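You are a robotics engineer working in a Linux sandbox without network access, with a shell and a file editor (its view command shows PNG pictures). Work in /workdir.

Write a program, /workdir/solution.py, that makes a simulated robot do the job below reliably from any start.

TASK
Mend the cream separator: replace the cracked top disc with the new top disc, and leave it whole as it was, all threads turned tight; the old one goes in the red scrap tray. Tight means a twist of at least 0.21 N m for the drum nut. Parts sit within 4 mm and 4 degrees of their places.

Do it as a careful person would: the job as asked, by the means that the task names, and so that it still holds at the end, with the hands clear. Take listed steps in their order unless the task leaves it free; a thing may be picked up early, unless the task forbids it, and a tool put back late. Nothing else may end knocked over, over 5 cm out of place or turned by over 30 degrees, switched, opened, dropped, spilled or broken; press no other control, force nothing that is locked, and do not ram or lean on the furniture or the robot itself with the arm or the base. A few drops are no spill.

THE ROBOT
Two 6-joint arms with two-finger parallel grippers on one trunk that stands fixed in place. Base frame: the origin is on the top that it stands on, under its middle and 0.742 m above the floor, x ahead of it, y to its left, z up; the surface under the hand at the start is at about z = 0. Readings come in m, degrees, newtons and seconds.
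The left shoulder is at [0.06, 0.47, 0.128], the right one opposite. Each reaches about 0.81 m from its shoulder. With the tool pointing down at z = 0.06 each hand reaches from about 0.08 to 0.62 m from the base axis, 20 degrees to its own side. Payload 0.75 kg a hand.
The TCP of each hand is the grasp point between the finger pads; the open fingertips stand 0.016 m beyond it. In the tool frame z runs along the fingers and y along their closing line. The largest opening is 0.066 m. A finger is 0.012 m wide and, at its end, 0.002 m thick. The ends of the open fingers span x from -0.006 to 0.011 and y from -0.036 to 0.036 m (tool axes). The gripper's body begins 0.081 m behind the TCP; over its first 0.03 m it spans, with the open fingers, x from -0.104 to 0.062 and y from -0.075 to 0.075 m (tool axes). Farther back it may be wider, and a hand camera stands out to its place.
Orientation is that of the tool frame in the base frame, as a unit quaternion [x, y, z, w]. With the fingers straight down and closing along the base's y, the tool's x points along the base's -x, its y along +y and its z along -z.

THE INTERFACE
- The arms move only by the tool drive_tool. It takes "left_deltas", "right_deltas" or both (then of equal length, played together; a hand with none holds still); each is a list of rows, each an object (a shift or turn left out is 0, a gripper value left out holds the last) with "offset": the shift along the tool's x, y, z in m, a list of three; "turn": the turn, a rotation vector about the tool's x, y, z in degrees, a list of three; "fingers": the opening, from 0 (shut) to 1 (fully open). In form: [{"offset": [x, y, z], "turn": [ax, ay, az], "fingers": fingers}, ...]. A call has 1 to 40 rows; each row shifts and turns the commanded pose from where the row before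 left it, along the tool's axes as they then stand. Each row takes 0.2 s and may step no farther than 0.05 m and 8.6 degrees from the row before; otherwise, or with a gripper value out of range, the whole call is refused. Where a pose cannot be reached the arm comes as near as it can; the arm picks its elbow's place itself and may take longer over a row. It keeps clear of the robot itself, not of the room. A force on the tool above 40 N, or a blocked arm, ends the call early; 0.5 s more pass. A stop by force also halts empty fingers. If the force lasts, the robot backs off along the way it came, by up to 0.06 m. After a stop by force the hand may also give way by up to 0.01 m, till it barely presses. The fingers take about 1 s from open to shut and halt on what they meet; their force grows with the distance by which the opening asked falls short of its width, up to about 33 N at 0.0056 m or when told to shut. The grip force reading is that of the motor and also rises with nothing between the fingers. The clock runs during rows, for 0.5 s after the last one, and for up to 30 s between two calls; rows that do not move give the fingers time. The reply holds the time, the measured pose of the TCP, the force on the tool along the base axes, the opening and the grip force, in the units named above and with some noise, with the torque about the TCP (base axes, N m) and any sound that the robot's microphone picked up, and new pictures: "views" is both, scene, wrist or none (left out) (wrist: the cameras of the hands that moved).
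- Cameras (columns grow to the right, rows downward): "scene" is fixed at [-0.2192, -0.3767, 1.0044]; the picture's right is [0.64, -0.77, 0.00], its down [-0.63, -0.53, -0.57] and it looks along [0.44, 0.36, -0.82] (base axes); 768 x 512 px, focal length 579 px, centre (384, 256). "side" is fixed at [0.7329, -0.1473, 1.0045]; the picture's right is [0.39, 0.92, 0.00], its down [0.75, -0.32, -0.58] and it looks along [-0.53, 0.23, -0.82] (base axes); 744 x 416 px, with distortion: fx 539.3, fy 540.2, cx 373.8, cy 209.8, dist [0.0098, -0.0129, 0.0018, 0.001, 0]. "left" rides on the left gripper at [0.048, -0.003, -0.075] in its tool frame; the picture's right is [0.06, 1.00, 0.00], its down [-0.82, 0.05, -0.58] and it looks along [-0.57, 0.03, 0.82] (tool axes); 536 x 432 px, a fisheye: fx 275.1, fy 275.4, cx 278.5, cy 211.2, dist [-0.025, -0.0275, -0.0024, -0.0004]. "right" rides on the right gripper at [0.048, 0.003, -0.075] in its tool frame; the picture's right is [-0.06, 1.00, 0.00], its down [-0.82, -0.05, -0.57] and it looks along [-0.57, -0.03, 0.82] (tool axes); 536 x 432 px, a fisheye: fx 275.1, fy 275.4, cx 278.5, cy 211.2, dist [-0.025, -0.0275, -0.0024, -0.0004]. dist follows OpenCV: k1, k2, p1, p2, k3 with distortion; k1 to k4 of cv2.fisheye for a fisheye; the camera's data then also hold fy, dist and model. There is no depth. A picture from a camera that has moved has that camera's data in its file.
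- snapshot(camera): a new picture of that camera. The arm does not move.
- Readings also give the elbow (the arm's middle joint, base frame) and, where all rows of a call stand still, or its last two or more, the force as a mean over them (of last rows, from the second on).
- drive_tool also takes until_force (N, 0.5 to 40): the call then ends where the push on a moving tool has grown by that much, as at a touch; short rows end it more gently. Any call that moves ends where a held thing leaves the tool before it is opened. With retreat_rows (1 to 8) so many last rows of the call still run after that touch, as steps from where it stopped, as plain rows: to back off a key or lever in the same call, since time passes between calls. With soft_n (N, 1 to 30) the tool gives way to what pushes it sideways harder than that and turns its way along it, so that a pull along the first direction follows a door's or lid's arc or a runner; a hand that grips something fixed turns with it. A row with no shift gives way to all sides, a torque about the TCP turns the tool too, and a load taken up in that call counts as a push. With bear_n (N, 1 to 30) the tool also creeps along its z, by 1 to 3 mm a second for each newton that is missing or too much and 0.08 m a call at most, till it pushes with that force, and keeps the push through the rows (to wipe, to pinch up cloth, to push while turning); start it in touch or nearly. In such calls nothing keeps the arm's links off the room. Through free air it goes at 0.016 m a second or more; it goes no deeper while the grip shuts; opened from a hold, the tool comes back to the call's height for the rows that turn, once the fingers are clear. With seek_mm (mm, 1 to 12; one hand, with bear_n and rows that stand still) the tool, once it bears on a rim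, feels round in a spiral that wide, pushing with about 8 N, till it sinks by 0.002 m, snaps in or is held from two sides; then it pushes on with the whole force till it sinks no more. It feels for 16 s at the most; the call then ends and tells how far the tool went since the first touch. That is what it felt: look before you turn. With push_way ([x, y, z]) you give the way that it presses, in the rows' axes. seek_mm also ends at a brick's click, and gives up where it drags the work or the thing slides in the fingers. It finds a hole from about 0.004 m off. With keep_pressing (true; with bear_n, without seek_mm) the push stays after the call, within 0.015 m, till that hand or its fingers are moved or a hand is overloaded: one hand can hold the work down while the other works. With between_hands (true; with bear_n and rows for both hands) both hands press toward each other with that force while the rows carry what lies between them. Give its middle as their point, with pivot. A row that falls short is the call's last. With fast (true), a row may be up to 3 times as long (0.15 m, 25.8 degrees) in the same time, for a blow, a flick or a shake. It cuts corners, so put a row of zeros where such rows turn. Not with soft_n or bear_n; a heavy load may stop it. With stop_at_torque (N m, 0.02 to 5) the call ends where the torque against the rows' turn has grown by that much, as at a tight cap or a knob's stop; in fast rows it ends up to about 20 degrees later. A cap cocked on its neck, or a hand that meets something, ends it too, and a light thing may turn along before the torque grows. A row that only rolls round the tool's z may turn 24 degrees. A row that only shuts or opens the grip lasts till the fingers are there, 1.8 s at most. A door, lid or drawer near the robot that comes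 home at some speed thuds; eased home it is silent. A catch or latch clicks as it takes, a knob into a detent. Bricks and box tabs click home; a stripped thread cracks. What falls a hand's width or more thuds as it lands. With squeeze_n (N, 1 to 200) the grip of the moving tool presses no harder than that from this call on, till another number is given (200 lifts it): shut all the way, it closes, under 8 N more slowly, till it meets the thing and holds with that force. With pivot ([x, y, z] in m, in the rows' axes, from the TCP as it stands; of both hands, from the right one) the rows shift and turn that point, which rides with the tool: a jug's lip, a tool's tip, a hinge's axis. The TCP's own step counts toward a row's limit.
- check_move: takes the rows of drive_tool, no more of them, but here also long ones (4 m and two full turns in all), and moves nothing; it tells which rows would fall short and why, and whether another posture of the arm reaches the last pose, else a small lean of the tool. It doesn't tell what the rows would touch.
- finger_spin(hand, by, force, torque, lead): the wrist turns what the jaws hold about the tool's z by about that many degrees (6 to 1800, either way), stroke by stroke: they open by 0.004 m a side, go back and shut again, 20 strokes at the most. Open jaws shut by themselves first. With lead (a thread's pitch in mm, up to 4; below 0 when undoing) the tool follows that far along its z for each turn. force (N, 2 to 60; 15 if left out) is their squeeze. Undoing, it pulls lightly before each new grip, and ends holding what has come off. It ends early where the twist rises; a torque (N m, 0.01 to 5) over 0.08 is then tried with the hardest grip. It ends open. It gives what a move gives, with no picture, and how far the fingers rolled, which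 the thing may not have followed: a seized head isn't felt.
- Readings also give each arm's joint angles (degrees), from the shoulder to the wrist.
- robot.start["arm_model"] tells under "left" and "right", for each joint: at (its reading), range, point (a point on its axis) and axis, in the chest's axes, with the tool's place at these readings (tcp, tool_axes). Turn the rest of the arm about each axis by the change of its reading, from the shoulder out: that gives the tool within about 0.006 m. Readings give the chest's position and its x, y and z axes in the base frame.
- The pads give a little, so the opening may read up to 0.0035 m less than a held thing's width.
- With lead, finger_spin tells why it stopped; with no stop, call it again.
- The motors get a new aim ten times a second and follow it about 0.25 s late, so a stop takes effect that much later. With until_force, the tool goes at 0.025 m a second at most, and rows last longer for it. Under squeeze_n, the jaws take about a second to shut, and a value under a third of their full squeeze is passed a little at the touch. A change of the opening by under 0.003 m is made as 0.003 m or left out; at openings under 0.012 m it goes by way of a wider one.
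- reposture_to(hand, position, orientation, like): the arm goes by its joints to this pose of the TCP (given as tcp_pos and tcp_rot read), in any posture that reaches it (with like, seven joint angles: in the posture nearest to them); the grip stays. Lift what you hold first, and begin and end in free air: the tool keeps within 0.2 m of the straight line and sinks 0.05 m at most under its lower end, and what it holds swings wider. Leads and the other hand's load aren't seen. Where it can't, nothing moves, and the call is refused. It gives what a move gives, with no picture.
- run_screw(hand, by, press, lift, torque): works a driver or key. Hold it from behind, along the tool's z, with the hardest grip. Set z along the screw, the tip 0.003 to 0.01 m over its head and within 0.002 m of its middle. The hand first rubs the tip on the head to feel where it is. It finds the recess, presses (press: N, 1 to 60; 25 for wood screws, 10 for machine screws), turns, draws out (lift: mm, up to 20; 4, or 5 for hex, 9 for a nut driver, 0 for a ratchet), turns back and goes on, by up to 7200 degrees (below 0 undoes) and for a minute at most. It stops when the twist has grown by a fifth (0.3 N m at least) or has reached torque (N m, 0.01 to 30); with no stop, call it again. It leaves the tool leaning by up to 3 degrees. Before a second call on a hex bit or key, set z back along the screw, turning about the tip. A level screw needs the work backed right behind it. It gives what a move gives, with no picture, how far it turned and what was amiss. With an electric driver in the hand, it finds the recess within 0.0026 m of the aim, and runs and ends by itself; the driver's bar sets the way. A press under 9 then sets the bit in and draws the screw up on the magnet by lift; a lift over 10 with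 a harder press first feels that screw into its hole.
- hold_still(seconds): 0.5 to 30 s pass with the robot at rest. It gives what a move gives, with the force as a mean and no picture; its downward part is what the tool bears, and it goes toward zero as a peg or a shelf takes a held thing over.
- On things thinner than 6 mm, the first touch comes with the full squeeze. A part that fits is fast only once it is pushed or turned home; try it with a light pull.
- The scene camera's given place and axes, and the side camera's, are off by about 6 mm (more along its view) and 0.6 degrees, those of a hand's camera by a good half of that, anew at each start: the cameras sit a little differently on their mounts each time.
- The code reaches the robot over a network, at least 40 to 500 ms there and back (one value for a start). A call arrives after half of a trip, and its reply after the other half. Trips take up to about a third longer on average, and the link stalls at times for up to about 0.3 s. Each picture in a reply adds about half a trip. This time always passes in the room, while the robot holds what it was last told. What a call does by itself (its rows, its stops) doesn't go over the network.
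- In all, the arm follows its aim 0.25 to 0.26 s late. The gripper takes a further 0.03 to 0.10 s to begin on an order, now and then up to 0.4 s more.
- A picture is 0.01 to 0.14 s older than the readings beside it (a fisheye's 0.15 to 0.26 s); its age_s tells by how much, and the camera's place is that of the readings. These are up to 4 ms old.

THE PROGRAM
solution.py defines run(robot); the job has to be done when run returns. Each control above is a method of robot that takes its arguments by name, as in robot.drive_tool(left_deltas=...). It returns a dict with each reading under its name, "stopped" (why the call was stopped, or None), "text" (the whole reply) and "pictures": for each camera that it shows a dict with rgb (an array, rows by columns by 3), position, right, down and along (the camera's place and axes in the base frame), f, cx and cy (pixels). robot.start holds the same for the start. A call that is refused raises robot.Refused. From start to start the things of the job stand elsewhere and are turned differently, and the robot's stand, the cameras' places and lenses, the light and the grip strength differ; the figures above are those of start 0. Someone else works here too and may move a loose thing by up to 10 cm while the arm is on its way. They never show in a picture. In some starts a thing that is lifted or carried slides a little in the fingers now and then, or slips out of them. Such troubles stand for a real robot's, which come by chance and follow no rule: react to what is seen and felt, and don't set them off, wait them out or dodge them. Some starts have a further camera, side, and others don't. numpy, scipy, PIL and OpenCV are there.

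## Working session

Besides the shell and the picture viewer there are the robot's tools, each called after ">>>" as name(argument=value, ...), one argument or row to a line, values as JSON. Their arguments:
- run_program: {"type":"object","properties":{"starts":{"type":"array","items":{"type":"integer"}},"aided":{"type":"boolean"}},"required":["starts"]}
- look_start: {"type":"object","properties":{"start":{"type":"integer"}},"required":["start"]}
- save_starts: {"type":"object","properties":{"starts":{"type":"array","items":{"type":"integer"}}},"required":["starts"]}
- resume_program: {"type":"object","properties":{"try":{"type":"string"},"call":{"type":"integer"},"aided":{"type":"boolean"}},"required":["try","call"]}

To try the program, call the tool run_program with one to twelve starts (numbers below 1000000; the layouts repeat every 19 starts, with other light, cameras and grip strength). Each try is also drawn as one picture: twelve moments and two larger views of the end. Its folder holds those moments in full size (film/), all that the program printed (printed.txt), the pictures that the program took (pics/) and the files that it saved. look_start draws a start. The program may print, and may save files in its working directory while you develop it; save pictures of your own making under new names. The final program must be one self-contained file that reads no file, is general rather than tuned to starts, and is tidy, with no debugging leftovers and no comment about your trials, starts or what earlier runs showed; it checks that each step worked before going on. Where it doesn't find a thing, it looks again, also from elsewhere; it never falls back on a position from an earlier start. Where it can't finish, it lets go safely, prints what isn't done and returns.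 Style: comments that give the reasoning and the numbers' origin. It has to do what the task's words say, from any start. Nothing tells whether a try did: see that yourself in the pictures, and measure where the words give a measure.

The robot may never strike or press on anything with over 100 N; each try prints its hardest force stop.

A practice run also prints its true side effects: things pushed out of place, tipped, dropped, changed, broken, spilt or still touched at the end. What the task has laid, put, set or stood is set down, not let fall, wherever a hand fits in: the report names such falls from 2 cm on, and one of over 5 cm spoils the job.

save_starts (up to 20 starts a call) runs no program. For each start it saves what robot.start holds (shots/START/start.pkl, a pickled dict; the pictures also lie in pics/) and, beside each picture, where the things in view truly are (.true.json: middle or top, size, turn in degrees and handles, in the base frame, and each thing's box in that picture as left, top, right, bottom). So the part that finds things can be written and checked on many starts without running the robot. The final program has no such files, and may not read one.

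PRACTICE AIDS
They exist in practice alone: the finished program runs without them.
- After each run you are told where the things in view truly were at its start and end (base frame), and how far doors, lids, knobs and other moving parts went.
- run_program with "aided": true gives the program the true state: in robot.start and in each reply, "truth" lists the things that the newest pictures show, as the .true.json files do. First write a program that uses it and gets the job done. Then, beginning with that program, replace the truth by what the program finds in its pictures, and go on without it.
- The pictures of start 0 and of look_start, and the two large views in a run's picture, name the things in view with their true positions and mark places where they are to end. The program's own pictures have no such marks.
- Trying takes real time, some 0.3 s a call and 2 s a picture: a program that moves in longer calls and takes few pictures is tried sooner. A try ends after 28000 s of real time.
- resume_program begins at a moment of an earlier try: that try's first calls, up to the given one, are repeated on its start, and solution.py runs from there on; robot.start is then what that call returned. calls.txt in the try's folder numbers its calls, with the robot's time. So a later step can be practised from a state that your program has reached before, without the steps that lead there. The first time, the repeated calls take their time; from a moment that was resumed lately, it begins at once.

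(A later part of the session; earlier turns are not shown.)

```bash
cd /workdir; cat src/g_job.py
```

```text
# ------------------------------------------------------------------ the job

# The parts in the order in which they go to their places.
ORDER = ("old disc", "new disc", "hood", "nut", "blue spout", "yellow spout", "bowl")
PITCH = 1.75 * MM               # of the nut's right-hand thread
STROKE = 300 * DEG              # of the wrist, within its stops
# Twists in N m. The reading holds 0.04 of the wrist's friction and 0.03 of noise, so 0.31 is enough for the
# 0.21 asked for. A hard grip slides round the nut at 0.42 or more, so there is mostly room for a reserve.
SNUG, ENOUGH, TIGHT = 0.25, 0.31, 0.38


def holding(part, onto, goal, height=0.0):
    """The tool pose that puts the held part that high above a goal in the given frame."""
    return onto.pose() @ raised(goal, height) @ inverse(part.local)


class Job:
    def __init__(self, robot):
        self.scene = Scene(robot)
        self.planner = Planner(self.scene)
        self.parts, self.base, self.nut = self.scene.parts, self.scene.base, self.scene.parts["nut"]
        self.homes = {**self.scene.seats, "old disc": self.scene.tray}
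        self.settings = Counter()       # how often each part has been set down where it is to end
        self.tightened = False

    # -- getting about

    def travel(self, arm, target):
        """Goes up to where everything is cleared, and over to above a tool pose."""
        ceiling = self.planner.ceiling(arm)

        def above(T):
            lowest = carry(T, TIP)[2]
            if arm.held:        # a tilted part's rim hangs low, and by half as much again while it is righted
                held = T @ arm.held.local
                lowest = held[2, 3] - 1.5 * RADIUS[arm.held.name] * np.sin(tilt_of(held))
            return raised(T, max(ceiling - lowest, 0))

        start = above(arm.pose())
        if start[2, 3] > arm.pose()[2, 3] + 5 * MM:
            arm.settle(raised(start, 4 * MM), within=8 * MM, height=8 * MM)
        if not arm.move(above(target)):
            raise Mishap(f"the {arm.side} hand was stopped on its way")

    def go_home(self, arm):
        """Takes the hand up in front of its shoulder, out of the other's way and out of the pictures."""
        if not arm.at_home():
            self.travel(arm, arm.home)

    def look(self, arm, aim=None):
        """Sees what the hand holds, and the thing that it aims at."""
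        scene, view = self.scene, self.scene.hand_view(arm)
        if arm.held:
            grip = carry(inverse(arm.held.local), PAD)
            if not (scene.follow(view, arm.held, [spread(0.3, 0.3, 0.7, 0.4, grip), spread(3, 3, 6, 4, grip)])
                    or scene.follow(view, arm.held, [spread(5, 5, 15, 10, grip)], least=0.6)):
                raise Mishap(f"the {arm.held.name} doesn't show in the hand")
        if aim is scene.board:
            for part in scene.loose():
                scene.follow(view, part, [spread(0.3, 0, 0, 0)])
        elif aim:
            self.sight(arm, view, aim)
        scene.see_pipes(view)
        return view

    def sight(self, arm, view, aim):
        """Sees the aim together with what it rests on. The separator is too heavy to have gone far,
        so where that doesn't fit, it is the arm or a part on top that is misjudged."""
        whole = aim
        while whole.parent:
            whole = whole.parent
        doubts = [spread(side, 0, 0, side / 2 * (whole is not self.base)) for side in (0.3, 6, 15)]
        if self.scene.follow(view, whole, doubts) is not False:
            return
        if whole is self.base:
            arm.loosen(arm.prior)
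            if aim in self.parts.values() and aim is not whole:
                aim.loosen(spread(3, 3, 4, 0))
        else:
            whole.forget()
        raise Mishap(f"the {whole.name} doesn't show where it was")

    def align(self, arm, aim, target, within, height):
        """Looks and corrects until the fingertips, or the foot of the held part, are that near their
        place. The target is a function, since every look changes where things are believed to be."""
        for _ in range(6):
            point = TIP if arm.held is None else arm.held.local[:3, 3]
            arm.settle(target(), within - 0.2 * MM, height - 0.2 * MM, point)
            self.look(arm, aim)
            if arm.near(target(), within, height, point):
                return
        if not arm.near(target(), 2 * within, 2 * height, point):
            raise Mishap(f"the {arm.side} hand doesn't get to its place")

    # -- picking up and setting down

    def reach(self, arm, part, grip):
        """Brings the open fingers round the part from 12 mm over its top: along its axis, or straight
        down where it lies on its side. There the tips go some 25 mm below the top of its neck."""
        way, depth = UP, HEIGHT[part.name] - carry(grip, TIP)[2]
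        if self.scene.toppled(part):
            way, depth = part.pose()[2, :3], 25 * MM
        over = raised(grip, depth + 12 * MM, way)
        arm.fingers(HANDLING[part.name].opening * MM)
        self.travel(arm, part.pose() @ over)
        self.look(arm, part)
        if arm.pose()[2, 3] > (part.pose() @ over)[2, 3] + 0.055:
            arm.move(raised(part.pose() @ over, 0.04))
            self.look(arm, part)
        self.align(arm, part, lambda: part.pose() @ over, 3 * MM, 5 * MM)
        if arm.lower(part.pose() @ raised(grip, 1 * MM, way), part.pose()[:3, :3] @ way) > 3 * MM:
            raise Mishap(f"the fingers are held up above the {part.name}")
        self.align(arm, part, lambda: part.pose() @ grip, 1.5 * MM, 2.5 * MM)

    def shut(self, arm, part):
        arm.fingers(0)
        if arm.opening < 0.7 * MM:              # half of what the thinnest wall reads
            part.forget()
            raise Mishap(f"the fingers have missed the {part.name}")
        if abs(arm.opening / MM - HANDLING[part.name].width) > 3:
            raise Mishap(f"the grip on the {part.name} reads {arm.opening / MM:.1f} mm")

    def take_up(self, arm, part):
        """From now on the part rides in the hand."""
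        part.hand_to(arm)
        part.loosen(spread(1, 1, 3, 2, carry(inverse(part.local), PAD)))
        arm.held = part

    def lift(self, arm, part, home):
        """Draws the part straight up: off the separator along its axis, with a look while there is little play."""
        if home.rides_on(self.base):
            seat = inverse(self.base.pose()) @ part.pose()
            for rise in (10 * MM, HANDLING[part.name].entry * MM + 5 * MM):
                arm.move(holding(part, self.base, seat, rise), step=8 * MM)
                self.scene.jostle()
                self.look(arm, self.base)
        else:
            arm.move(raised(arm.pose(), 30 * MM), step=8 * MM)
            self.look(arm)

    def pick(self, arm, part, grip):
        self.reach(arm, part, grip)
        self.shut(arm, part)
        home = part.parent or self.scene.board
        self.take_up(arm, part)
        self.lift(arm, part, home)

    def bring(self, arm, part, onto, goal):
        """Carries the part to just above where it has little play, and lines it up there."""
        tool = partial(holding, part, onto, goal)
        self.travel(arm, tool())
        self.look(arm, onto)
        if onto.rides_on(self.base):
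            entry = HANDLING[part.name].entry * MM
            self.align(arm, onto, partial(tool, arm.pose()[2, 3] - tool()[2, 3]), 1.5 * MM, 8 * MM)
            arm.lower(tool(entry + 2 * MM))
            self.align(arm, onto, partial(tool, entry + 3 * MM), 1 * MM, 5 * MM)
        else:
            if self.scene.moved():
                raise Mishap("things have been moved on the way")
            arm.move(tool(30 * MM))
            self.align(arm, onto, partial(tool, 15 * MM), 4 * MM, 5 * MM)

    def put(self, arm, part, onto, goal):
        """Sets the held part down. Where it catches on the separator it is lined up anew just above,
        and then to one side after another, since the pictures may err by as much as its play."""
        self.bring(arm, part, onto, goal)
        seated, aim = onto.rides_on(self.base), goal
        wide = seated and HANDLING[part.name].radius
        for attempt, turn in enumerate(turns(45)[[0, 0, 4, 2, 6, 1, 5, 3, 7]]):
            left = arm.lower(holding(part, onto, aim))
            self.scene.jostle()
            if wide:            # caught at one side, it tips in the fingers and lets the hand come down all the same
                self.look(arm, onto)
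                left = (inverse(onto.pose()) @ part.pose())[2, 3]
            if left < (2.5 if seated else 5) * MM:
                if wide:        # each has 2 or 3 mm of play, which must not add up
                    self.align(arm, onto, partial(holding, part, onto, goal), 1.2 * MM, 3 * MM)
                    arm.lower(holding(part, onto, goal))
                return self.let_go(arm, part, onto, goal)
            print(f"The {part.name} is held up {left / MM:.0f} mm above its place.")
            if not seated:
                break
            aim = pose(turn[:3, 0] * 0.8 * MM * (attempt > 0)) @ goal
            self.align(arm, onto, partial(holding, part, onto, aim, left + 8 * MM), 0.8 * MM, 5 * MM)
        raise Mishap(f"the {part.name} doesn't go down")

    def let_go(self, arm, part, onto, goal):
        """Opens the fingers, draws them off and looks how the part has come to stand."""
        if tilt_of(goal) > 5 * DEG:
            return self.retrieve(arm)
        arm.held = None
        arm.fingers(arm.wide)
        part.hand_to(onto)
        part.reset(levelled(part.local, goal[2, 3]), spread(1.5, 0.3, 0.2, 1), onto)
        if onto is self.scene.board:
            part.hand_to(None)
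        self.settings[part] += onto is self.homes[part.name]
        self.travel(arm, arm.pose())
        # What has gone down round the spindle can't be elsewhere, even if, white on bright steel, it hardly shows.
        captive = onto.rides_on(self.base) and not HANDLING[part.name].radius
        if not (self.scene.follow(self.look(arm, part), part, [0, spread(3, 3, 4, 0)]) or captive):
            part.fell_at = part.pose()
            part.forget()
            raise Mishap(f"the {part.name} doesn't show where it was set down")
        if self.in_place(part):         # its seat now holds it, whatever dim pictures may suggest later
            part.reset(levelled(part.local, goal[2, 3]), spread(0.7, 0.2, 0.1, 0.7), onto)

    def fetch(self, part, onto):
        """Sees to it that a hand holds the part so that it can go onto that frame, and returns the plan
        for that. Where no grip serves both ends, the part is put down at another spot first."""
        if not isinstance(part.parent, Arm):
            plan = self.planner.plan(part, onto) or self.planner.plan(part, self.scene.board)
            if plan is None:
                self.make_room(part)
                raise Mishap(f"no hand could get at the {part.name}")
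            self.pick(plan.arm, part, plan.grip)
        plan = self.planner.plan(part, onto, part.parent)
        if plan is None:
            self.park(part.parent)
            raise Mishap(f"the {part.name} needs another grip")
        return plan

    def make_room(self, part):
        """Puts aside the nearest of the separator's other parts that leaves no room for a finger."""
        def gap(other):
            return apart(other.pose(), part.pose()) - RADIUS[other.name] - RADIUS[part.name]

        others = [other for other in self.scene.loose() if other.name in HANDLING and other is not part]
        for other in sorted(others, key=gap):
            if gap(other) < 40 * MM and self.planner.plan(other, self.scene.board):
                return self.transfer(other, self.scene.board)

    def park(self, arm):
        plan = self.planner.plan(arm.held, self.scene.board, arm)
        if plan is None:
            raise Mishap(f"there is no room for the {arm.held.name}")
        self.put(arm, arm.held, self.scene.board, plan.goal)

    def transfer(self, part, onto):
        plan = self.fetch(part, onto)
        self.put(plan.arm, part, onto, plan.goal)

    # -- the nut

    def rolled(self, arm, place, roll):
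        """The tool pose that holds the nut at that place with the wrist rolled to that angle."""
        return arm.poses(carry(place, (HANDLING["nut"].height * MM + PAD[2]) * UP), -place[:3, 2], roll)

    def grip_nut(self, arm, roll):
        """Takes the nut on its thread anew, with the wrist wound to that angle."""
        if np.linalg.norm(arm.pose()[:3, 3] - self.nut.pose()[:3, 3]) > 0.03:
            self.reach(arm, self.nut, inverse(self.nut.pose()) @ self.rolled(arm, self.nut.pose(), roll))
        else:
            arm.fingers(HANDLING["nut"].opening * MM)
            arm.spin(roll - arm.roll(arm.reading))
            self.align(arm, self.nut, lambda: self.rolled(arm, self.nut.pose(), roll), 1.5 * MM, 3 * MM)
        self.shut(arm, self.nut)

    def stroke(self, arm, angle, step, **stops):
        """Turns the nut, clockwise for a positive angle. Returns whether the whole stroke ran."""
        before = arm.roll(arm.reading)
        ran = arm.spin(angle, PITCH, step * DEG, **stops)
        self.nut.local = raised(self.nut.local, -PITCH * (arm.roll(arm.reading) - before) / (2 * np.pi))
        self.nut.loosen(spread(0, 1, 0, 0))
        self.scene.jostle()
        self.look(arm, self.nut)
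        return ran

    def nut_height(self):
        return (inverse(self.scene.seats["nut"].pose()) @ self.nut.pose())[2, 3]

    def on_thread(self):
        return self.nut.rides_on(self.base) and np.linalg.norm(self.nut.local[:2, 3]) < 4 * MM

    def leave_on_thread(self, arm):
        """From now on the nut rides on the spindle, and no more in the hand."""
        arm.held = None
        self.nut.reset(pose(self.nut_height() * UP), spread(0.3, 1, 0.1, 0), self.scene.seats["nut"])

    def nut_arm(self):
        plan = self.planner.plan(self.nut, self.scene.board)
        if plan is None:
            raise Mishap("no hand can turn the nut")
        return plan.arm

    def unscrew(self):
        """Ends with the nut in a hand. Its six turns take 8 or 9 strokes, the first slow while it breaks loose."""
        arm, self.tightened = self.nut_arm(), False
        for stroke in range(14):
            self.grip_nut(arm, STROKE / 2)
            self.stroke(arm, -STROKE, 20 if stroke else 8)
            if self.nut_height() > THREAD - 2 * MM and self.comes_off(arm):
                return self.travel(arm, arm.pose())
        raise Mishap("the nut doesn't come off")

    def comes_off(self, arm):
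        """Pulls lightly and looks whether the nut has followed the hand."""
        low = arm.pose()
        self.take_up(arm, self.nut)
        self.nut.loosen(spread(0, 2, 0, 0))
        for _ in range(2):
            arm.move(raised(low, 9 * MM), step=3 * MM, until_force=10)
        self.look(arm, self.base)
        if self.nut_height() > THREAD + 3 * MM:
            return True
        arm.move(low, step=3 * MM)
        self.leave_on_thread(arm)
        return False

    def set_on_thread(self):
        """Sets the nut on the spindle and gives it a first stroke while it is still held true."""
        seat = self.scene.seats["nut"]
        arm = self.fetch(self.nut, seat).arm
        wound_back = self.rolled(arm, seat.pose(), -STROKE / 2)
        goal = pose(turn=heading_of(inverse(seat.pose()) @ wound_back @ self.nut.local) * UP)
        self.bring(arm, self.nut, seat, goal)
        arm.lower(holding(self.nut, seat, goal, THREAD - 2 * MM))
        self.look(arm, seat)
        if self.nut_height() > THREAD + 1.5 * MM:
            raise Mishap("the nut doesn't sit on the spindle")
        self.leave_on_thread(arm)
        self.stroke(arm, STROKE, 12, stop_at_torque=SNUG)
        return arm

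    def tighten(self, arm):
        """Turns on in steps that add about 0.04 N m each, and returns the highest twist read at rest."""
        twist = 0
        for _ in range(16):
            if twist >= TIGHT or arm.roll(arm.reading) > ROLL_LIMIT:
                break
            arm.drive([{"turn": [0, 0, 1.5]}, {}, {}, {}])
            twist = max(twist, arm.twist)
        return twist

    def screw_down(self):
        """Runs the nut down, slowly on its last two turns. A cocked nut jams too, so the twist only
        counts at its seat."""
        arm, twists = self.nut_arm() if self.on_thread() else self.set_on_thread(), []
        for stroke in range(14):
            self.grip_nut(arm, -STROKE / 2)
            self.stroke(arm, STROKE, 12 if self.nut_height() > 2.5 * MM else 3, stop_at_torque=SNUG)
            if self.nut_height() < 1.5 * MM:
                twists.append(self.tighten(arm))
                self.tightened = twists[-1] >= TIGHT or sum(twist >= ENOUGH for twist in twists) > 1
            if self.tightened:
                return
            if stroke >= 3 and self.nut_height() > THREAD - 3 * MM:
                self.unscrew()
                raise Mishap("the nut hasn't taken its thread")
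        raise Mishap("the nut doesn't get tight")

    # -- keeping track

    def search(self, part):
        """Looks for a part with the fixed cameras, and then with each free hand from above the table."""
        scene = self.scene
        if scene.locate(part, scene.fixed_views()):
            return
        for arm in scene.arms.values():
            for share in () if arm.held else (1, 0.6, 0.2):
                arm.move(arm.poses(arm.home[:3, 3] * [1.2, share, 1], -UP, 0))
                found = scene.locate(part, [scene.hand_view(arm)] + scene.fixed_views())
                arm.move(arm.home)
                if found:
                    return
        raise Mishap(f"the {part.name} isn't found")

    def retrieve(self, arm):
        """Gives up a part that has left the hand, and looks from there where it has fallen."""
        part, arm.held = arm.held, None
        part.hand_to(None)
        part.fell_at = part.pose()
        arm.fingers(arm.wide)
        self.travel(arm, arm.pose())
        if not self.scene.locate(part, [self.scene.hand_view(arm)] + self.scene.fixed_views()):
            part.forget()

    def take_stock(self):
        """Gets the hands clear and finds out where everything is."""
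        scene = self.scene
        for arm in scene.arms.values():
            if arm.has_lost():
                self.retrieve(arm)
            elif not arm.held and arm.opening < arm.wide - 3 * MM:
                arm.fingers(arm.wide)
            self.go_home(arm)
        if not self.base.found():
            self.search(self.base)
            scene.see_board()
        for part in scene.moved():
            print(f"The {part.name} has been moved.")
        for part in self.parts.values():
            if not part.found():
                self.search(part)

    def in_place(self, part):
        """Whether a part is where it is to end. The task allows 4 mm and 4 degrees, and the pictures
        err by most of a mm and by a degree. After each new setting a little more is let pass."""
        if part.parent is not self.homes[part.name]:
            return False
        if part is self.nut:
            return self.tightened
        if part.parent is self.scene.tray:
            return self.settings[part] > 0
        turn = turn_of(part.local) if part in self.scene.spouts else np.cross(UP, part.local[:3, 2])
        slack = 0.3 * max(self.settings[part] - 1, 0)
        return np.linalg.norm(part.local[:3, 3]) / MM < 3.2 + slack and np.linalg.norm(turn) / DEG < 2.8 + slack

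    def undone(self):
        """The first part that isn't in its place, and all that come after it."""
        parts = [self.parts[name] for name in ORDER]
        while parts and self.in_place(parts[0]):
            parts.pop(0)
        return parts

    # -- all of it

    def advance(self, part, *later):
        """Does the next step toward getting a part to its place. What has fallen over is stood up
        first, and what lies over the part comes off, from the top down."""
        fallen = [other for other in self.scene.loose() if not self.scene.stands(other)]
        over = [other for other in later if other.parent is not None] + fallen
        for arm in self.scene.arms.values():
            if arm.held not in (None, part) or arm.held and over:
                return self.park(arm)
        if over:
            if over[-1] is self.nut and self.on_thread():
                self.unscrew()
            self.transfer(over[-1], self.scene.board)
        elif part is self.nut:
            self.screw_down()
        else:
            self.transfer(part, self.homes[part.name])

    def work(self):
        """The job takes twelve steps. Each is chosen from how things stand, which also mends what went wrong."""
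        for arm in self.scene.arms.values():
            self.scene.calibrate(arm)
            arm.fingers(20 * MM)
            self.scene.calibrate(arm)
            arm.move(arm.home)
        failures = 0
        for _ in range(45):
            try:
                self.take_stock()
                if not self.undone():
                    return
                self.advance(*self.undone())
                failures = 0
            except Mishap as mishap:
                print(f"Looking again, since {mishap}.")
                self.planner.failures += [arm.pose() for arm in self.scene.arms.values() if not arm.at_home()]
                failures += 1
                if failures > 5:
                    raise Mishap("six attempts in a row have failed") from mishap

    def leave(self):
        """Sets down what is still held, by feel, and gets the hands clear."""
        for arm in self.scene.arms.values():
            with suppress(Mishap):
                if arm.held:
                    plan = self.planner.plan(arm.held, self.scene.board, arm)
                    if plan:
                        self.travel(arm, holding(arm.held, self.scene.board, plan.goal))
                    arm.lower(raised(arm.pose(), -arm.held.pose()[2, 3]))
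            with suppress(Mishap):
                if arm.held:
                    arm.held.hand_to(None)
                arm.held = None
                arm.fingers(arm.wide)
                self.go_home(arm)


def run(robot):
    job = Job(robot)
    try:
        job.work()
    except Mishap as mishap:
        print(f"Giving up, since {mishap}.")
    job.leave()
    undone = [part.name for part in job.undone() if not job.in_place(part)]
    print(f"Not done, as these aren't in place: {', '.join(undone)}." if undone else "The separator is mended.")
```

```bash
cd /workdir; cat dev/wrap.py; cat dev/lg.sh; cat dev/ed.py
```

```text
# =================================================================== development wrapper
import os, pickle, sys, time, traceback, builtins
np.set_printoptions(precision=2, suppress=True, linewidth=200)
_NAMES={'separator board':'board','separator base':'base','cracked top disc':'old disc','new top disc':'new disc','drum hood':'hood','drum nut':'nut','skim milk spout':'blue spout','cream spout':'yellow spout','milk bowl':'bowl','red scrap tray':'tray'}
class _D: n=0; f=None; job=None; last=None; true={}; clock=0; pic=0; depth=0; drop=None; drops=0; near=None
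def _log(*a): _D.f.write(' '.join(str(x) for x in a)+'\n'); _D.f.flush()
def print(*a):
    _log('>>>',*a); builtins.print('[%d]'%_D.n,*a)
class _Robot:
    def __init__(s,r): s.r=r; s.start=r.start; s.Refused=r.Refused
    def _truth(s,rep):
        for t in rep.get('truth',[]):
            if t['name'] in _NAMES and 'centre' in t: _D.true[_NAMES[t['name']]]=(t,_D.n)
    def snapshot(s,camera):
        rep=s.r.snapshot(camera=camera); _D.n+=1; s._truth(rep); pickle.dump(('snapshot',camera,rep),_D.pk); _D.pk.flush(); return rep
    def drive_tool(s,**k):
        side='left' if 'left_deltas' in k else 'right'; rows=k[side+'_deltas']
        if _DROP<0 and _D.job and _D.drops<2 and len(k)==2 and len(rows)>5 and _D.near and _D.job.scene.arms[side].held:
            a=_D.job.scene.arms[side]; T=a.pose(); b=_D.job.base.pose()[:2,3]; d0=np.linalg.norm(a.held.pose()[:2,3]-b)
            for i,r in enumerate(rows[:-1]):
                T=T@pose(r.get('offset',(0,0,0)),np.array(r.get('turn',(0,0,0)))*DEG)
                if (np.linalg.norm((T@a.held.local)[:2,3]-b)-_D.near)*(d0-_D.near)<0:
                    _D.near=None; _D.drop=i; _D.drops+=1; break
        if _D.drop is not None and _D.job.scene.arms[side].held and len(k)==2 and 'fingers' not in rows[0]:
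            if _D.drop<len(rows):
                n=_D.drop; _D.drop=None; a=_D.job.scene.arms[side]; print('DROP',a.held.name,n,'of',len(rows))
                s._drive(**{side+'_deltas':rows[:n]+[dict(rows[n],fingers=min(1,(a.opening+0.01)/0.066))],'views':'none'})
                rep=s._drive(**{side+'_deltas':[{'fingers':0},{}],'views':'none'}); return rep
            _D.drop-=len(rows)
        return s._drive(**k)
    def _drive(s,**k):
        rep=s.r.drive_tool(**k); _D.n+=1; side='left' if 'left_deltas' in k else 'right'; rows=k[side+'_deltas']; _D.clock=rep['clock']
        pickle.dump(('drive',k,rep),_D.pk); _D.pk.flush()
        d=np.sum([r.get('offset',[0,0,0]) for r in rows],0)*1000; t=np.sum([r.get('turn',[0,0,0]) for r in rows],0)
        extra=[l for l in rep['text'].split('\n') if l.strip() and not l.startswith(('stops so far','clock','left_','right_','chest','right joints','left joints'))]
        _log('    %d %.0fs'%(_D.n,rep['clock']),side[0],len(rows),'d',d.round(1),t.round(1),{a:b for a,b in k.items() if 'deltas' not in a and a!='views'} or '',rows[0].get('fingers',''),'->',(np.array(rep[side+'_tcp_pos'])*1000).round(1),'F',rep[side+'_wrist_force'],'T',rep[side+'_wrist_torque'],'op %.1f'%(rep[side+'_opening']*1000),rep[side+'_grasp_force'],'j',rep[side+'_joint angles'][-1],(rep['stopped'] or '')[:110],[e for e in extra if not e.startswith('stopped')] or '')
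        return rep
def _draw(view,parts,text):
    S=1.5; im=cv2.resize(view.rgb,None,fx=S,fy=S,interpolation=cv2.INTER_CUBIC)
    m=cv2.resize(view.open,im.shape[1::-1],interpolation=cv2.INTER_NEAREST); cs,_=cv2.findContours(m,cv2.RETR_LIST,cv2.CHAIN_APPROX_SIMPLE); cv2.drawContours(im,cs,-1,(0,90,255),1)
    o=Outline(view,parts); px=o.pixels[o.open]
    if len(px):
        off,g=view.snap(px,o.normals[o.open],1.0)
        for (u,v),k in zip(px,g):
            x,y=int(round((u+.5)*S-1)),int(round((v+.5)*S-1)); im[max(y,0):y+2,max(x,0):x+2]=(0,255,0) if k>0.4 else (255,0,255)
    if view.fisheye: im=im[::-1,::-1].copy()
    cv2.putText(im,text,(3,18),0,0.6,(0,0,0),4); cv2.putText(im,text,(3,18),0,0.6,(0,255,255),1)
    os.makedirs('ov',exist_ok=True); cv2.imwrite('ov/%04d_%s.jpg'%(_D.n,text.split()[1]),im[:,:,::-1])
def _wrap(cls,name,after=None,say=False):
    f=getattr(cls,name)
    def g(self,*a,**k):
        if say: _log('  '*_D.depth+'== %d %s'%(_D.n,name),*[getattr(x,'name',getattr(x,'side',x if isinstance(x,str) else '')) for x in a])
        r=None; _D.depth+=say
        try: r=f(self,*a,**k); return r
        finally:
            _D.depth-=say
            if after: after(self,r,*a,**k)
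    setattr(cls,name,g)
def _tp(t):
    n=_NAMES[t['name']]; c=np.array(t['centre']); yaw=t['yaw']*DEG
    if 'spout' in n: c=c-0.026*np.array([np.cos(yaw),np.sin(yaw),0])
    return c,t['size'][2]
def _state(p):
    T=p.pose(); s='%s %s tilt %.1f yaw %.1f'%(p.name,(T[:3,3]/MM).round(1),np.degrees(np.arccos(min(T[2,2],1))),np.degrees(np.arctan2(T[1,0],T[0,0])))
    if p.name in _D.true and _D.true[p.name][1]>=_D.n-1:
        t=_D.true[p.name][0]; c,h=_tp(t); s+=' [err %s tilt %s yaw %s]'%(((carry(T,[0,0,h/2])-c)/MM).round(0),t['tilt'],t['yaw'])
    return s
def _afit(self,r,*a,**k): _D.last=(_D.last or [])+['%.0f/%.2f/n%.0f/z%.1f'%(self.score,self.match(),self.shown.sum(),np.linalg.norm(self.z))]
_wrap(Fit,'search',_afit)
def _afollow(self,r,view,part,*a,**k):
    pipe=len(a)>1
    if r or any(not x.startswith('-inf') for x in _D.last or []): _log('      see','hand' if view.fisheye else 'fixed',r,' '.join(_D.last or []),'PIPE' if pipe else '',_state(part), ('rel %s %s'%((part.local[:3,3]/MM).round(1),(turn_of(part.local)/DEG).round(1)) if part.parent is not None and not isinstance(part.parent,Arm) else ''), 'seat %.1f'%(heading_of(self.seats[part.name].pose())/DEG) if pipe else '')
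    _D.last=None; _D.view=view
_wrap(Scene,'follow',_afollow)
def _amiss(self,r,part,views):
    _log('      missing',r,' '.join(_D.last or []),_state(part)); _D.last=None
_wrap(Scene,'missing',_amiss)
def _afind(self,r,part,views,*a,**k):
    _log('      FIND',r,' '.join(_D.last or []),_state(part)); _D.last=None
_wrap(Scene,'find',_afind)
def _aviews(self,r,*a,**k): _D.views=r
_wrap(Scene,'fixed_views',_aviews)
def _found(s): return [p for p in s.belief.parts if p.found()]
def _asurvey(self,r,*a,**k):
    for v,n in zip(_D.views,self.fixed): _draw(v,_found(self),'%d %s'%(_D.n,n))
_wrap(Scene,'moved',_asurvey)
def _alook(self,r,arm,aim=None,*a,**k):
    _draw(_D.view,_found(self.scene),'%d %s'%(_D.n,arm.side))
    if isinstance(aim,Part) and aim.parent is not None: _log('        ',_state(aim))
    if arm.held and aim is not None:
        d=inverse(aim.pose())@arm.held.pose(); _log('         held rel aim',(d[:3,3]/MM).round(1),(turn_of(d)/DEG).round(1))
_wrap(Job,'look',_alook)
def _anear(self,r,target,within,height,point):
    if sys._getframe(2).f_code.co_name=='align':
        _log('         miss',((carry(target,point)-carry(self.pose(),point))/MM).round(1),'%.1f deg'%(np.linalg.norm(turn_of(inverse(self.pose())@target))/DEG),r)
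_wrap(Arm,'near',_anear)
_wrap(Arm,'lower',lambda self,r,*a,**k:_log('         lower left %.1f'%((r or 0)/MM)))
for _n in [n for n in vars(Job) if not n.startswith('_') and n not in ('look','rolled','nut_height','in_place','undone','on_thread') and callable(vars(Job)[n])]: _wrap(Job,_n,say=True)
_wrap(Job,'stroke',lambda self,r,arm,*a,**k:_log('         NUT %.1f'%(self.nut_height()/MM),r,'%.2f'%arm.twist))
_wrap(Job,'tighten',lambda self,r,arm,*a,**k:_log('         TWIST',r))
_wrap(Job,'take_stock',lambda self,r,*a,**k:_log('         STOCK',[p.name for p in self.undone()][:1],' | '.join('%s %s %s'%(p.name,(p.local[:3,3]/MM).round(1),(turn_of(p.local)/DEG).round(1)) for p in self.scene.family(self.base)[1:])))
_wrap(Job,'comes_off',lambda self,r,arm,*a,**k:_log('         PULL %.1f'%(self.nut_height()/MM),r))
def _atake(self,r,arm,part):
    if _DROP==2: return
    if _DROP<0:
        _D.job=self; _D.near=_D.dice.uniform(0.02,0.12)*(1 if HANDLING[part.name].radius else 0.7) if _D.dice.random()<-_DROP*(1 if HANDLING[part.name].radius else 0.4) and sys._getframe(3).f_code.co_name!='comes_off' else None; return
    _D.job=self; _D.drop=int(_D.dice.integers(6,30)) if _D.dice.random()<_DROP and _D.drops<3 and sys._getframe(3).f_code.co_name!='comes_off' else None; _D.drops+=_D.drop is not None
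_wrap(Job,'take_up',_atake)
_wrap(Scene,'pipe_contrast',lambda self,r,view,spout:r is not None and r.max()>0.3 and _log('      PIPE TURN',spout.name,3*r.argmax(),'%.2f'%r.max()))
_fetch=Job.fetch; _D.tumbled=set()
def _tumble(self,part,onto):
    if _DROP==2 and part.name in ('nut','hood','new disc') and part.parent is None and self.scene.stands(part) and part not in _D.tumbled:
        _D.tumbled.add(part); pl=self.planner; G,_=pl.grips(part)
        G=G[(np.abs(-G[:,2,2]-np.cos(49*DEG))<0.01)]; spots,c=pl.spots(part); b=self.scene.board.pose()
        spots=spots[c<0.5] if (c<0.5).any() else spots
        spots=spots[_D.dice.permutation(len(spots))[:150]]@pose(turn=_D.dice.uniform(0,1)*UP); drop=_D.dice.uniform(0.001,0.025)*(part.name!='nut')+0.002; opts=[]
        for arm in self.scene.arms.values():
            ok=np.isfinite(e:=pl.effort(arm,part,part.pose()[None],G,pl.around(part,part))[0])
            for g,e0 in zip(G[ok],e[ok]):
                t=-unit(g[:3,2]*[1,1,0]); tip=pose((RADIUS[part.name]+drop)*UP,(90 if part.name=='nut' else 92)*DEG*np.cross(t,UP))
                e1=pl.effort(arm,part,b@spots,(tip@g)[None],pl.around(part,self.scene.board))[:,0]+e0+_D.dice.uniform(0,3,len(spots))
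                opts.append((e1.min(),arm,g,spots[e1.argmin()]@tip))
        best=min(opts,key=lambda o:o[0]) if opts else (np.inf,)
        if np.isfinite(best[0]):
            _,arm,g,goal=best; self.pick(arm,part,g); T=lambda h=0:holding(part,self.scene.board,goal,h)
            self.travel(arm,T()); self.look(arm,self.scene.board); arm.move(T(0.03)); self.align(arm,self.scene.board,lambda:T(0.012),0.004,0.005); arm.lower(T())
            print('DROP',part.name,'on its side from %.0f mm'%(drop/MM)); arm.held=None; arm.fingers(arm.wide); arm.move(lifted(arm.pose(),0.2)); arm.held=part; arm.fingers(0)
        else: print('no tumble for',part.name)
    return _fetch(self,part,onto)
Job.fetch=_tumble
def _alocate(self,r,part,views):
    t=_D.true.get(part.name); print('LOCATE',part.name,len(views),'%.0f'%r,(carry(part.pose(),HEIGHT[part.name]/2*UP)/MM).round(0),'tilt %.0f'%(tilt_of(part.pose())/DEG),'true',t and (t[0]['centre'],t[0]['tilt'],_D.n-t[1])) if part.fell_at is not None else 0
_wrap(Scene,'locate',_alocate)
_run=run
def run(robot):
    _D.dice=np.random.default_rng(int(robot.start['pictures']['scene']['rgb'].sum()))
    if _D.dice.random()<_NOSIDE: robot.start['pictures'].pop('side',None); builtins.print('NO SIDE')
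    _D.f=open('log.txt','w'); _D.pk=open('log.pkl','wb'); pickle.dump(('start',None,robot.start),_D.pk); t=time.time(); c=time.process_time()
    try: _run(_Robot(robot))
    except Exception:
        _log(traceback.format_exc()); builtins.print('[%d]'%_D.n,''.join(traceback.format_exc().splitlines(True)[-3:]))
    builtins.print('calls',_D.n,'clock',_D.clock,'real %.0f cpu %.0f'%(time.time()-t,time.process_time()-c))
#!/bin/sh
# lg.sh run from to : log lines between two call numbers
awk -v a=$2 -v b=$3 '{ if ($1 ~ /^[0-9]+$/) n=$1; else if ($1=="==") n=$2; if (n>=a && n<=b) print }' /workdir/runs/$1/log.txt | sed -E 's/ T \[[^]]*\]//; s/  +/ /g' | cut -c1-${4:-230}
def sub(f,pairs):
    f='/workdir/'+(f if '/' in f else 'src/'+f); s=open(f).read()
    for a,b in pairs:
        assert s.count(a)==1,(f,a,s.count(a))
        s=s.replace(a,b)
    open(f,'w').write(s)
def between(f,a,b,new):
    f='/workdir/'+(f if '/' in f else 'src/'+f); s=open(f).read(); i=s.index(a); j=s.index(b,i) if b else len(s)
    open(f,'w').write(s[:i]+new+s[j:])
```

```bash
cd /workdir; cat runs/030_start600003/printed.txt | cut -c1-200 | head -40; sh dev/lg.sh 030_start600003 355 400 200 | head -110
```

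```text
NO SIDE
[108] Looking again, since the blue spout has slipped out of the fingers.
[114] LOCATE blue spout 2 66 [397. 251.  32.] tilt 0 true ([0.381, 0.272, 0.032], 0, 0)
[296] DROP new disc on its side from 24 mm
[299] Looking again, since the new disc has slipped out of the fingers.
[304] LOCATE new disc 2 27 [231. 134.  26.] tilt 120 true ([0.228, 0.133, 0.03], 117, 0)
[335] LOCATE new disc 2 20 [419.  91.  28.] tilt 0 true ([0.416, 0.09, 0.029], 0, 0)
[372] The new disc is held up 34 mm above its place.
[383] The new disc is held up 32 mm above its place.
[397] The new disc is held up 34 mm above its place.
[401] The new disc is held up 33 mm above its place.
[419] The new disc is held up 32 mm above its place.
[441] The new disc is held up 20 mm above its place.
[445] The new disc is held up 21 mm above its place.
[449] The new disc is held up 32 mm above its place.
[454] The new disc is held up 20 mm above its place.
[457] Looking again, since the new disc doesn't go down.
[511] DROP hood on its side from 7 mm
[514] Looking again, since the hood has slipped out of the fingers.
[519] LOCATE hood 2 0 [229. 181. 190.] tilt 93 true ([0.227, 0.176, 0.037], 117, 0)
[522] LOCATE hood 1 20 [242. 168.   7.] tilt 118 true ([0.227, 0.176, 0.037], 117, 0)
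[550] LOCATE hood 2 54 [238.  86.  33.] tilt 0 true ([0.237, 0.085, 0.033], 0, 0)
[588] no tumble for nut
[725] Looking again, since the blue spout has slipped out of the fingers.
[731] LOCATE blue spout 2 66 [399. 244.  32.] tilt 0 true ([0.382, 0.261, 0.032], 0, 0)
[843] The separator is mended.
calls 843 clock 1807.2 real 3091 cpu 516
 == 355 sight left 
 see hand True 25/0.79/n117/z0.9 base [357.8 -54.9 12. ] tilt 0.2 yaw 0.1 [err [2. 1. 0.] tilt 0 yaw -91.0] 
 see hand False 6/0.63/n18/z0.3 5/0.62/n18/z0.3 PIPE yellow spout [ 450.4 -188. 11.6] tilt 0.6 yaw -151.0 [err [ 3. 0. -1.] tilt 0 yaw -151.0] seat -110.0
 PIPE TURN yellow spout 0 0.60
 see hand True 5/0.62/n18/z0.3 PIPE yellow spout [ 450.4 -188. 11.6] tilt 0.6 yaw -151.0 [err [ 3. 0. -1.] tilt 0 yaw -151.0] seat -110.0
 held rel aim [ 1.9 -0.7 90.2] [-0.1 -0.3 44.7]
 miss [-1.9 0.7 -0.6] 0.4 deg False
 356 780s l 2 d [ 1.2 -1.1 -0. ] [ 0.3 0.4 -0. ] -> [352.5 -60.5 228.8] F [-1.6, 2.2, -1.3] op 23.7 33.5 j 2.6 
 357 781s l 2 d [-0.7 1.1 -0. ] [-0.3 -0.2 0. ] -> [354.3 -60.6 229.4] F [-0.3, 0.9, -0.6] op 23.7 33.3 j 3.0 
 see hand True 31/0.79/n216/z0.1 new disc [358.4 -56. 192. ] tilt 0.3 yaw 45.3 [err [ 1. -0. 0.] tilt 1 yaw 4.0] 
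 == 358 sight left 
 see hand True 24/0.76/n121/z1.2 base [357.6 -55.2 12. ] tilt 0.2 yaw 0.1 [err [1. 1. 0.] tilt 0 yaw -91.0] 
 see hand False 5/0.59/n18/z0.2 5/0.58/n18/z0.2 PIPE yellow spout [ 450.4 -188. 11.6] tilt 0.6 yaw -150.9 [err [ 3. 0. -1.] tilt 0 yaw -151.0] seat -110.0
 PIPE TURN yellow spout 0 0.60
 see hand False 5/0.58/n18/z0.2 PIPE yellow spout [ 450.4 -188. 11.6] tilt 0.6 yaw -150.9 [err [ 3. 0. -1.] tilt 0 yaw -151.0] seat -110.0
 held rel aim [ 1.4 -0.3 90. ] [ 0.2 0. 45.2]
 miss [-1.4 0.3 -0.5] 0.3 deg True
 359 788s l 23 d [20.5 -1.9 37.8] [ 0.2 -0.2 0.4] {'until_force': 10} -> [353.2 -62.9 171.2] F [4.4, -6.4, 0.7] op 23.7 32.7 j 3.3 
 lower left -7.3
 == 359 align left 
 360 789s l 2 d [-2.1 1.3 -8.2] [ 0.2 -1.4 0.1] -> [351.8 -61.5 179.8] F [3.2, -5.5, 0.5] op 23.7 33.3 j 2.8 
 361 790s l 2 d [-0.2 1.2 -0. ] [-0.4 -0.1 0. ] -> [352.6 -60.3 180.1] F [2.1, -3.9, -0.3] op 23.7 32.9 j 2.7 
 362 792s l 2 d [-0.6 0.2 -0. ] [-0.1 -0.2 0. ] -> [352.8 -60.2 180.6] F [0.4, -0.1, -1.0] op 23.7 33.0 j 2.7 
 363 793s l 2 d [-0.6 -0. -0. ] [ 0. -0.2 -0. ] -> [353.4 -60.5 183.3] F [-0.4, -0.2, -1.3] op 23.7 32.8 j 2.7 
 see hand True 29/0.76/n213/z1.4 new disc [358.5 -56.2 146.2] tilt 1.2 yaw 44.8 [err [1. 1. 1.] tilt 0 yaw 4.0] 
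 == 364 sight left 
 see hand True 23/0.73/n127/z1.1 base [357.8 -55.2 12. ] tilt 0.2 yaw 0.2 [err [1. 1. 0.] tilt 0 yaw -91.0] 
 see hand True 10/0.75/n27/z0.1 PIPE yellow spout [ 450.4 -188.1 11.6] tilt 0.6 yaw -150.9 [err [ 3. 0. -1.] tilt 0 yaw -151.0] seat -110.0
 held rel aim [ 0.8 -0.7 44.7] [-1.2 -0.1 44.7]
 miss [-0.8 0.7 -4.7] 1.2 deg False
 365 796s l 2 d [ 0.8 -0.3 -0. ] [ 0.1 0.2 -0. ] -> [354.1 -60.9 184.2] F [2.5, -4.8, 1.2] op 23.7 32.6 j 2.7 
 366 797s l 3 d [ 1. -0.4 2.8] [-0.2 1.3 -0.2] {'until_force': 10} -> [352.9 -59.5 187.1] F [-1.6, 3.2, -2.6] op 23.7 33.2 j 3.1 
 367 799s l 5 d [ 0.7 -0.2 6.2] [-0.2 0.8 0.1] {'until_force': 10} -> [353.9 -60.2 184.6] F [-2.5, 4.9, -1.3] op 23.7 33.3 j 3.2 
 368 800s l 3 d [ 0.5 -0.6 3.4] [0.1 0.2 0.1] {'until_force': 10} -> [354.6 -61.3 181.9] F [-2.1, 4.3, -1.7] op 23.7 33.0 j 3.2 
 see hand True 29/0.75/n215/z0.4 new disc [358.2 -55.6 144.7] tilt 0.4 yaw 45.3 [err [1. 1. 1.] tilt 2 yaw 4.0] 
 == 369 sight left 
 see hand True 24/0.74/n129/z1.1 base [357.7 -55. 12. ] tilt 0.2 yaw 0.2 [err [1. 1. 0.] tilt 0 yaw -91.0] 
 see hand True 10/0.78/n25/z0.3 PIPE yellow spout [ 450.4 -188.1 11.6] tilt 0.6 yaw -150.7 [err [ 3. 0. -1.] tilt 0 yaw -151.0] seat -110.0
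 held rel aim [ 1. -0.4 43. ] [ 0.1 -0. 45.2]
 miss [-1. 0.4 -3. ] 0.2 deg False
 370 803s l 2 d [ 0.7 -0.5 -0. ] [ 0.2 0.2 -0. ] -> [353.4 -61.1 181.6] F [-3.0, 4.5, -2.1] op 23.7 32.4 j 2.8 
 see hand True 29/0.75/n215/z0.1 new disc [357.4 -55.6 144.9] tilt 0.3 yaw 45.0 [err [1. 1. 1.] tilt 2 yaw 4.0] 
 == 371 sight left 
 see hand True 24/0.74/n133/z0.8 base [357.9 -55. 12. ] tilt 0.2 yaw 0.2 [err [2. 1. 0.] tilt 0 yaw -91.0] 
 see hand True 11/0.84/n24/z0.6 PIPE yellow spout [ 450.4 -188.1 11.6] tilt 0.6 yaw -150.5 [err [ 3. 0. -1.] tilt 0 yaw -151.0] seat -110.0
 held rel aim [-0.1 -0.3 42.9] [ 0.2 0.1 44.8]
 miss [ 0.1 0.3 -2.9] 0.3 deg True
 372 807s l 19 d [15.9 -0.8 31. ] [-0.1 -0.3 0.1] {'until_force': 10} -> [353.8 -61.8 172.6] F [-1.7, 4.3, -1.5] op 23.3 33.6 j 2.8 stopped in row 11 (left hand): the force on the tool changed by as m
 lower left 33.7
>>> The new disc is held up 34 mm above its place.
 == 372 align left 
 373 808s l 2 d [-3.3 0.6 -7.3] [-0.3 0.1 -0.2] -> [353.3 -60.8 180. ] F [-2.4, 3.7, -1.1] op 23.3 33.1 j 3.1 
 374 810s l 2 d [-0.7 0.5 -0. ] [-0.1 -0.2 0. ] -> [354.3 -61.1 182.6] F [-2.0, 5.0, -1.6] op 23.3 33.1 j 3.1 
 see hand True 23/0.72/n213/z2.9 new disc [357.1 -54.4 145.9] tilt 2.1 yaw 45.5 [err [1. 1. 1.] tilt 4 yaw 6.0] 
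 == 375 sight left 
 see hand True 24/0.73/n128/z0.6 base [357.6 -54.9 12. ] tilt 0.2 yaw 0.2 [err [1. 1. 0.] tilt 0 yaw -91.0] 
 see hand True 11/0.82/n25/z0.4 PIPE yellow spout [ 450.4 -188.1 11.6] tilt 0.6 yaw -150.4 [err [ 3. 0. -1.] tilt 0 yaw -151.0] seat -110.0
 held rel aim [ 0.1 0.8 44. ] [ 2. 0.7 45.4]
 miss [-0.1 -0.8 -2.2] 2.2 deg False
 376 812s l 2 d [ 0.6 -0.9 -0.5] [-0.1 -2.1 0.6] -> [355.2 -62.4 170.5] F [0.7, -3.8, 1.5] op 23.3 33.0 j 3.1 
 377 813s l 2 d [-3. -0.7 -9.9] [-0.2 -1.4 0.4] -> [353.9 -61.4 178.7] F [2.3, -5.9, 1.0] op 23.3 33.1 j 3.0 
 378 815s l 2 d [ 0.3 -0.5 -0. ] [ 0.1 0.1 -0. ] -> [352.9 -62.1 179. ] F [2.1, -3.9, 0.4] op 23.3 33.0 j 3.0 
 379 816s l 2 d [0.5 0.5 0. ] [-0.1 0.1 0. ] -> [352.3 -60.3 178.5] F [0.5, -0.4, -0.9] op 23.3 32.6 j 3.0 
 380 817s l 2 d [-1.3 0.1 -0. ] [-0. -0.4 0. ] -> [353.1 -60. 179.3] F [0.1, -0.8, -0.6] op 23.3 32.8 j 3.1 
 381 818s l 2 d [-1.2 -0.7 -0. ] [ 0.2 -0.3 -0. ] -> [353.3 -61.7 180.5] F [1.2, -4.0, 0.1] op 23.3 32.9 j 3.2 
 see hand True 29/0.75/n214/z0.8 new disc [357.7 -55.7 143.6] tilt 0.8 yaw 45.2 [err [2. 1. 1.] tilt 2 yaw 5.0] 
 == 382 sight left 
 see hand True 24/0.75/n123/z0.5 base [357.7 -55. 12. ] tilt 0.2 yaw 0.2 [err [1. 1. 0.] tilt 0 yaw -91.0] 
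 see hand True 11/0.80/n28/z0.5 PIPE yellow spout [ 450.4 -188.1 11.6] tilt 0.6 yaw -150.4 [err [ 3. 0. -1.] tilt 0 yaw -151.0] seat -110.0
 held rel aim [ 0.5 -0.3 41.9] [ 0.2 -0.5 45.1]
 miss [-0.5 0.3 -0.1] 0.6 deg True
 383 824s l 18 d [17. -1.3 29.3] [ 0.6 -0.2 -0.1] {'until_force': 10} -> [352.2 -62.4 171. ] F [-0.1, 1.0, -0.8] op 23.3 32.6 j 2.9 stopped in row 16 (left hand): the force on the tool changed by as m
 lower left 32.2
>>> The new disc is held up 32 mm above its place.
 == 383 align left 
 384 825s l 2 d [-4.1 2.4 -6.7] [ 0. 1.6 -0.5] -> [351.3 -60.5 181.7] F [-2.2, 4.0, -1.1] op 23.3 33.4 j 2.7 
 385 826s l 2 d [-1.9 1.7 -0. ] [-0.5 -0.6 0. ] -> [353.5 -61.5 182.8] F [-0.9, 1.4, -0.9] op 23.3 32.7 j 2.9 
 386 828s l 2 d [0. 0.5 0. ] [-0.2 0. 0. ] -> [354.6 -61. 182.6] F [-1.7, 2.0, -0.3] op 23.3 33.1 j 2.9 
 see hand True 28/0.74/n214/z0.8 new disc [359.2 -55.2 145.4] tilt 0.2 yaw 45.4 [err [1. 2. 1.] tilt 2 yaw 6.0] 
 == 387 sight left 
 see hand True 24/0.75/n116/z0.8 base [357.9 -54.7 12. ] tilt 0.2 yaw 0.2 [err [ 2. 1. -0.] tilt 0 yaw -91.0] 
 see hand True 11/0.81/n28/z0.7 PIPE yellow spout [ 450.4 -188.1 11.6] tilt 0.6 yaw -150.4 [err [ 3. 0. -1.] tilt 0 yaw -151.0] seat -110.0
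 held rel aim [ 1.7 -0.4 43.7] [-0.1 0.1 45.2]
 miss [-0.9 0.4 -3.5] 0.3 deg False
 388 830s l 2 d [ 0.6 -0.5 -0. ] [ 0.1 0.2 -0. ] -> [354.8 -61.2 182.6] F [0.2, 1.0, 0.3] op 23.3 33.2 j 2.9 
 389 831s l 2 d [ 0.5 -0.2 -0. ] [ 0.1 0.1 -0. ] -> [355.1 -60.5 182.3] F [-1.5, 2.9, -1.3] op 23.3 32.9 j 2.9 
 390 833s l 2 d [ 0. -0.8 -0. ] [ 0.2 0. -0. ] -> [354.7 -60.3 182.1] F [-0.8, 3.0, -1.2] op 23.3 32.8 j 2.9 
 391 834s l 2 d [-0.3 -0.6 -0. ] [ 0.2 -0.1 -0. ] -> [354.7 -60.4 182.1] F [-1.3, 2.1, -1.4] op 23.3 32.8 j 2.9 
 392 835s l 2 d [-0.3 -0.6 -0. ] [ 0.2 -0.1 -0. ] -> [354.6 -62.2 182.1] F [0.9, -1.7, 1.9] op 23.3 33.2 j 3.0 
 393 836s l 2 d [ 1.1 0.4 -0. ] [-0.1 0.3 0. ] -> [354.4 -61.9 181. ] F [1.1, -1.5, 0.8] op 23.3 33.0 j 3.0 
 394 838s l 2 d [0.8 0.5 0. ] [-0.1 0.2 0. ] -> [353. -59.1 181. ] F [-1.8, 4.0, -2.4] op 23.3 32.9 j 3.0 
 395 839s l 2 d [-2.2 0.3 -0. ] [-0.1 -0.6 0. ] -> [353.9 -60.6 181.8] F [-2.8, 3.1, -0.8] op 23.3 32.9 j 3.0 
 see hand True 28/0.74/n214/z0.2 new disc [357.8 -55.2 145. ] tilt 0.3 yaw 45.4 [err [1. 1. 2.] tilt 2 yaw 6.0] 
 == 396 sight left 
 see hand True 24/0.74/n122/z0.6 base [357.8 -55. 12. ] tilt 0.2 yaw 0.2 [err [ 2. 1. -0.] tilt 0 yaw -91.0] 
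 see hand True 12/0.83/n28/z0.2 PIPE yellow spout [ 450.4 -188.2 11.6] tilt 0.6 yaw -150.4 [err [ 3. 0. -1.] tilt 0 yaw -151.0] seat -110.0
 held rel aim [ 0.5 0.2 43.1] [ 0.2 0.4 45.3]
 miss [ 0.3 -0.2 -2.9] 0.5 deg True
 397 843s l 19 d [17. -1.4 30.7] [-0.1 -0.3 0.6] {'until_force': 10} -> [355.6 -62.4 172.5] F [-0.8, 0.6, 0.2] op 23.3 33.6 j 3.3 stopped in row 10 (left hand): the force on the tool changed by as muc
 lower left 33.6
>>> The new disc is held up 34 mm above its place.
 == 397 align left 
 398 844s l 2 d [-1.8 -1.8 -8.3] [0.1 0.5 0.3] -> [351.3 -60.1 176.9] F [-1.5, 3.3, -1.3] op 23.3 32.4 j 2.7 
 399 846s l 2 d [-1.7 0.4 -0. ] [-0.1 -0.5 0. ] -> [352.7 -61.4 178.8] F [-1.5, 0.2, -0.6] op 23.3 33.0 j 2.7 
 see hand True 29/0.75/n214/z0.3 new disc [357. -55.6 142. ] tilt 0.5 yaw 44.9 [err [1. 1. 1.] tilt 2 yaw 5.0] 
 == 400 sight left 
 see hand True 24/0.74/n127/z0.5 base [357.8 -54.9 12. ] tilt 0.2 yaw 0.2 [err [ 2. 1. -0.] tilt 0 yaw -91.0] 
 see hand True 11/0.80/n27/z0.5 PIPE yellow spout [ 450.4 -188.2 11.6] tilt 0.6 yaw -150.3 [err [ 3. 1. -1.] tilt 0 yaw -151.0] seat -110.0
 held rel aim [-0.4 -0.4 40.2] [ 0.2 -0.2 44.7]
 miss [-0.4 0.4 1.5] 0.4 deg True
```

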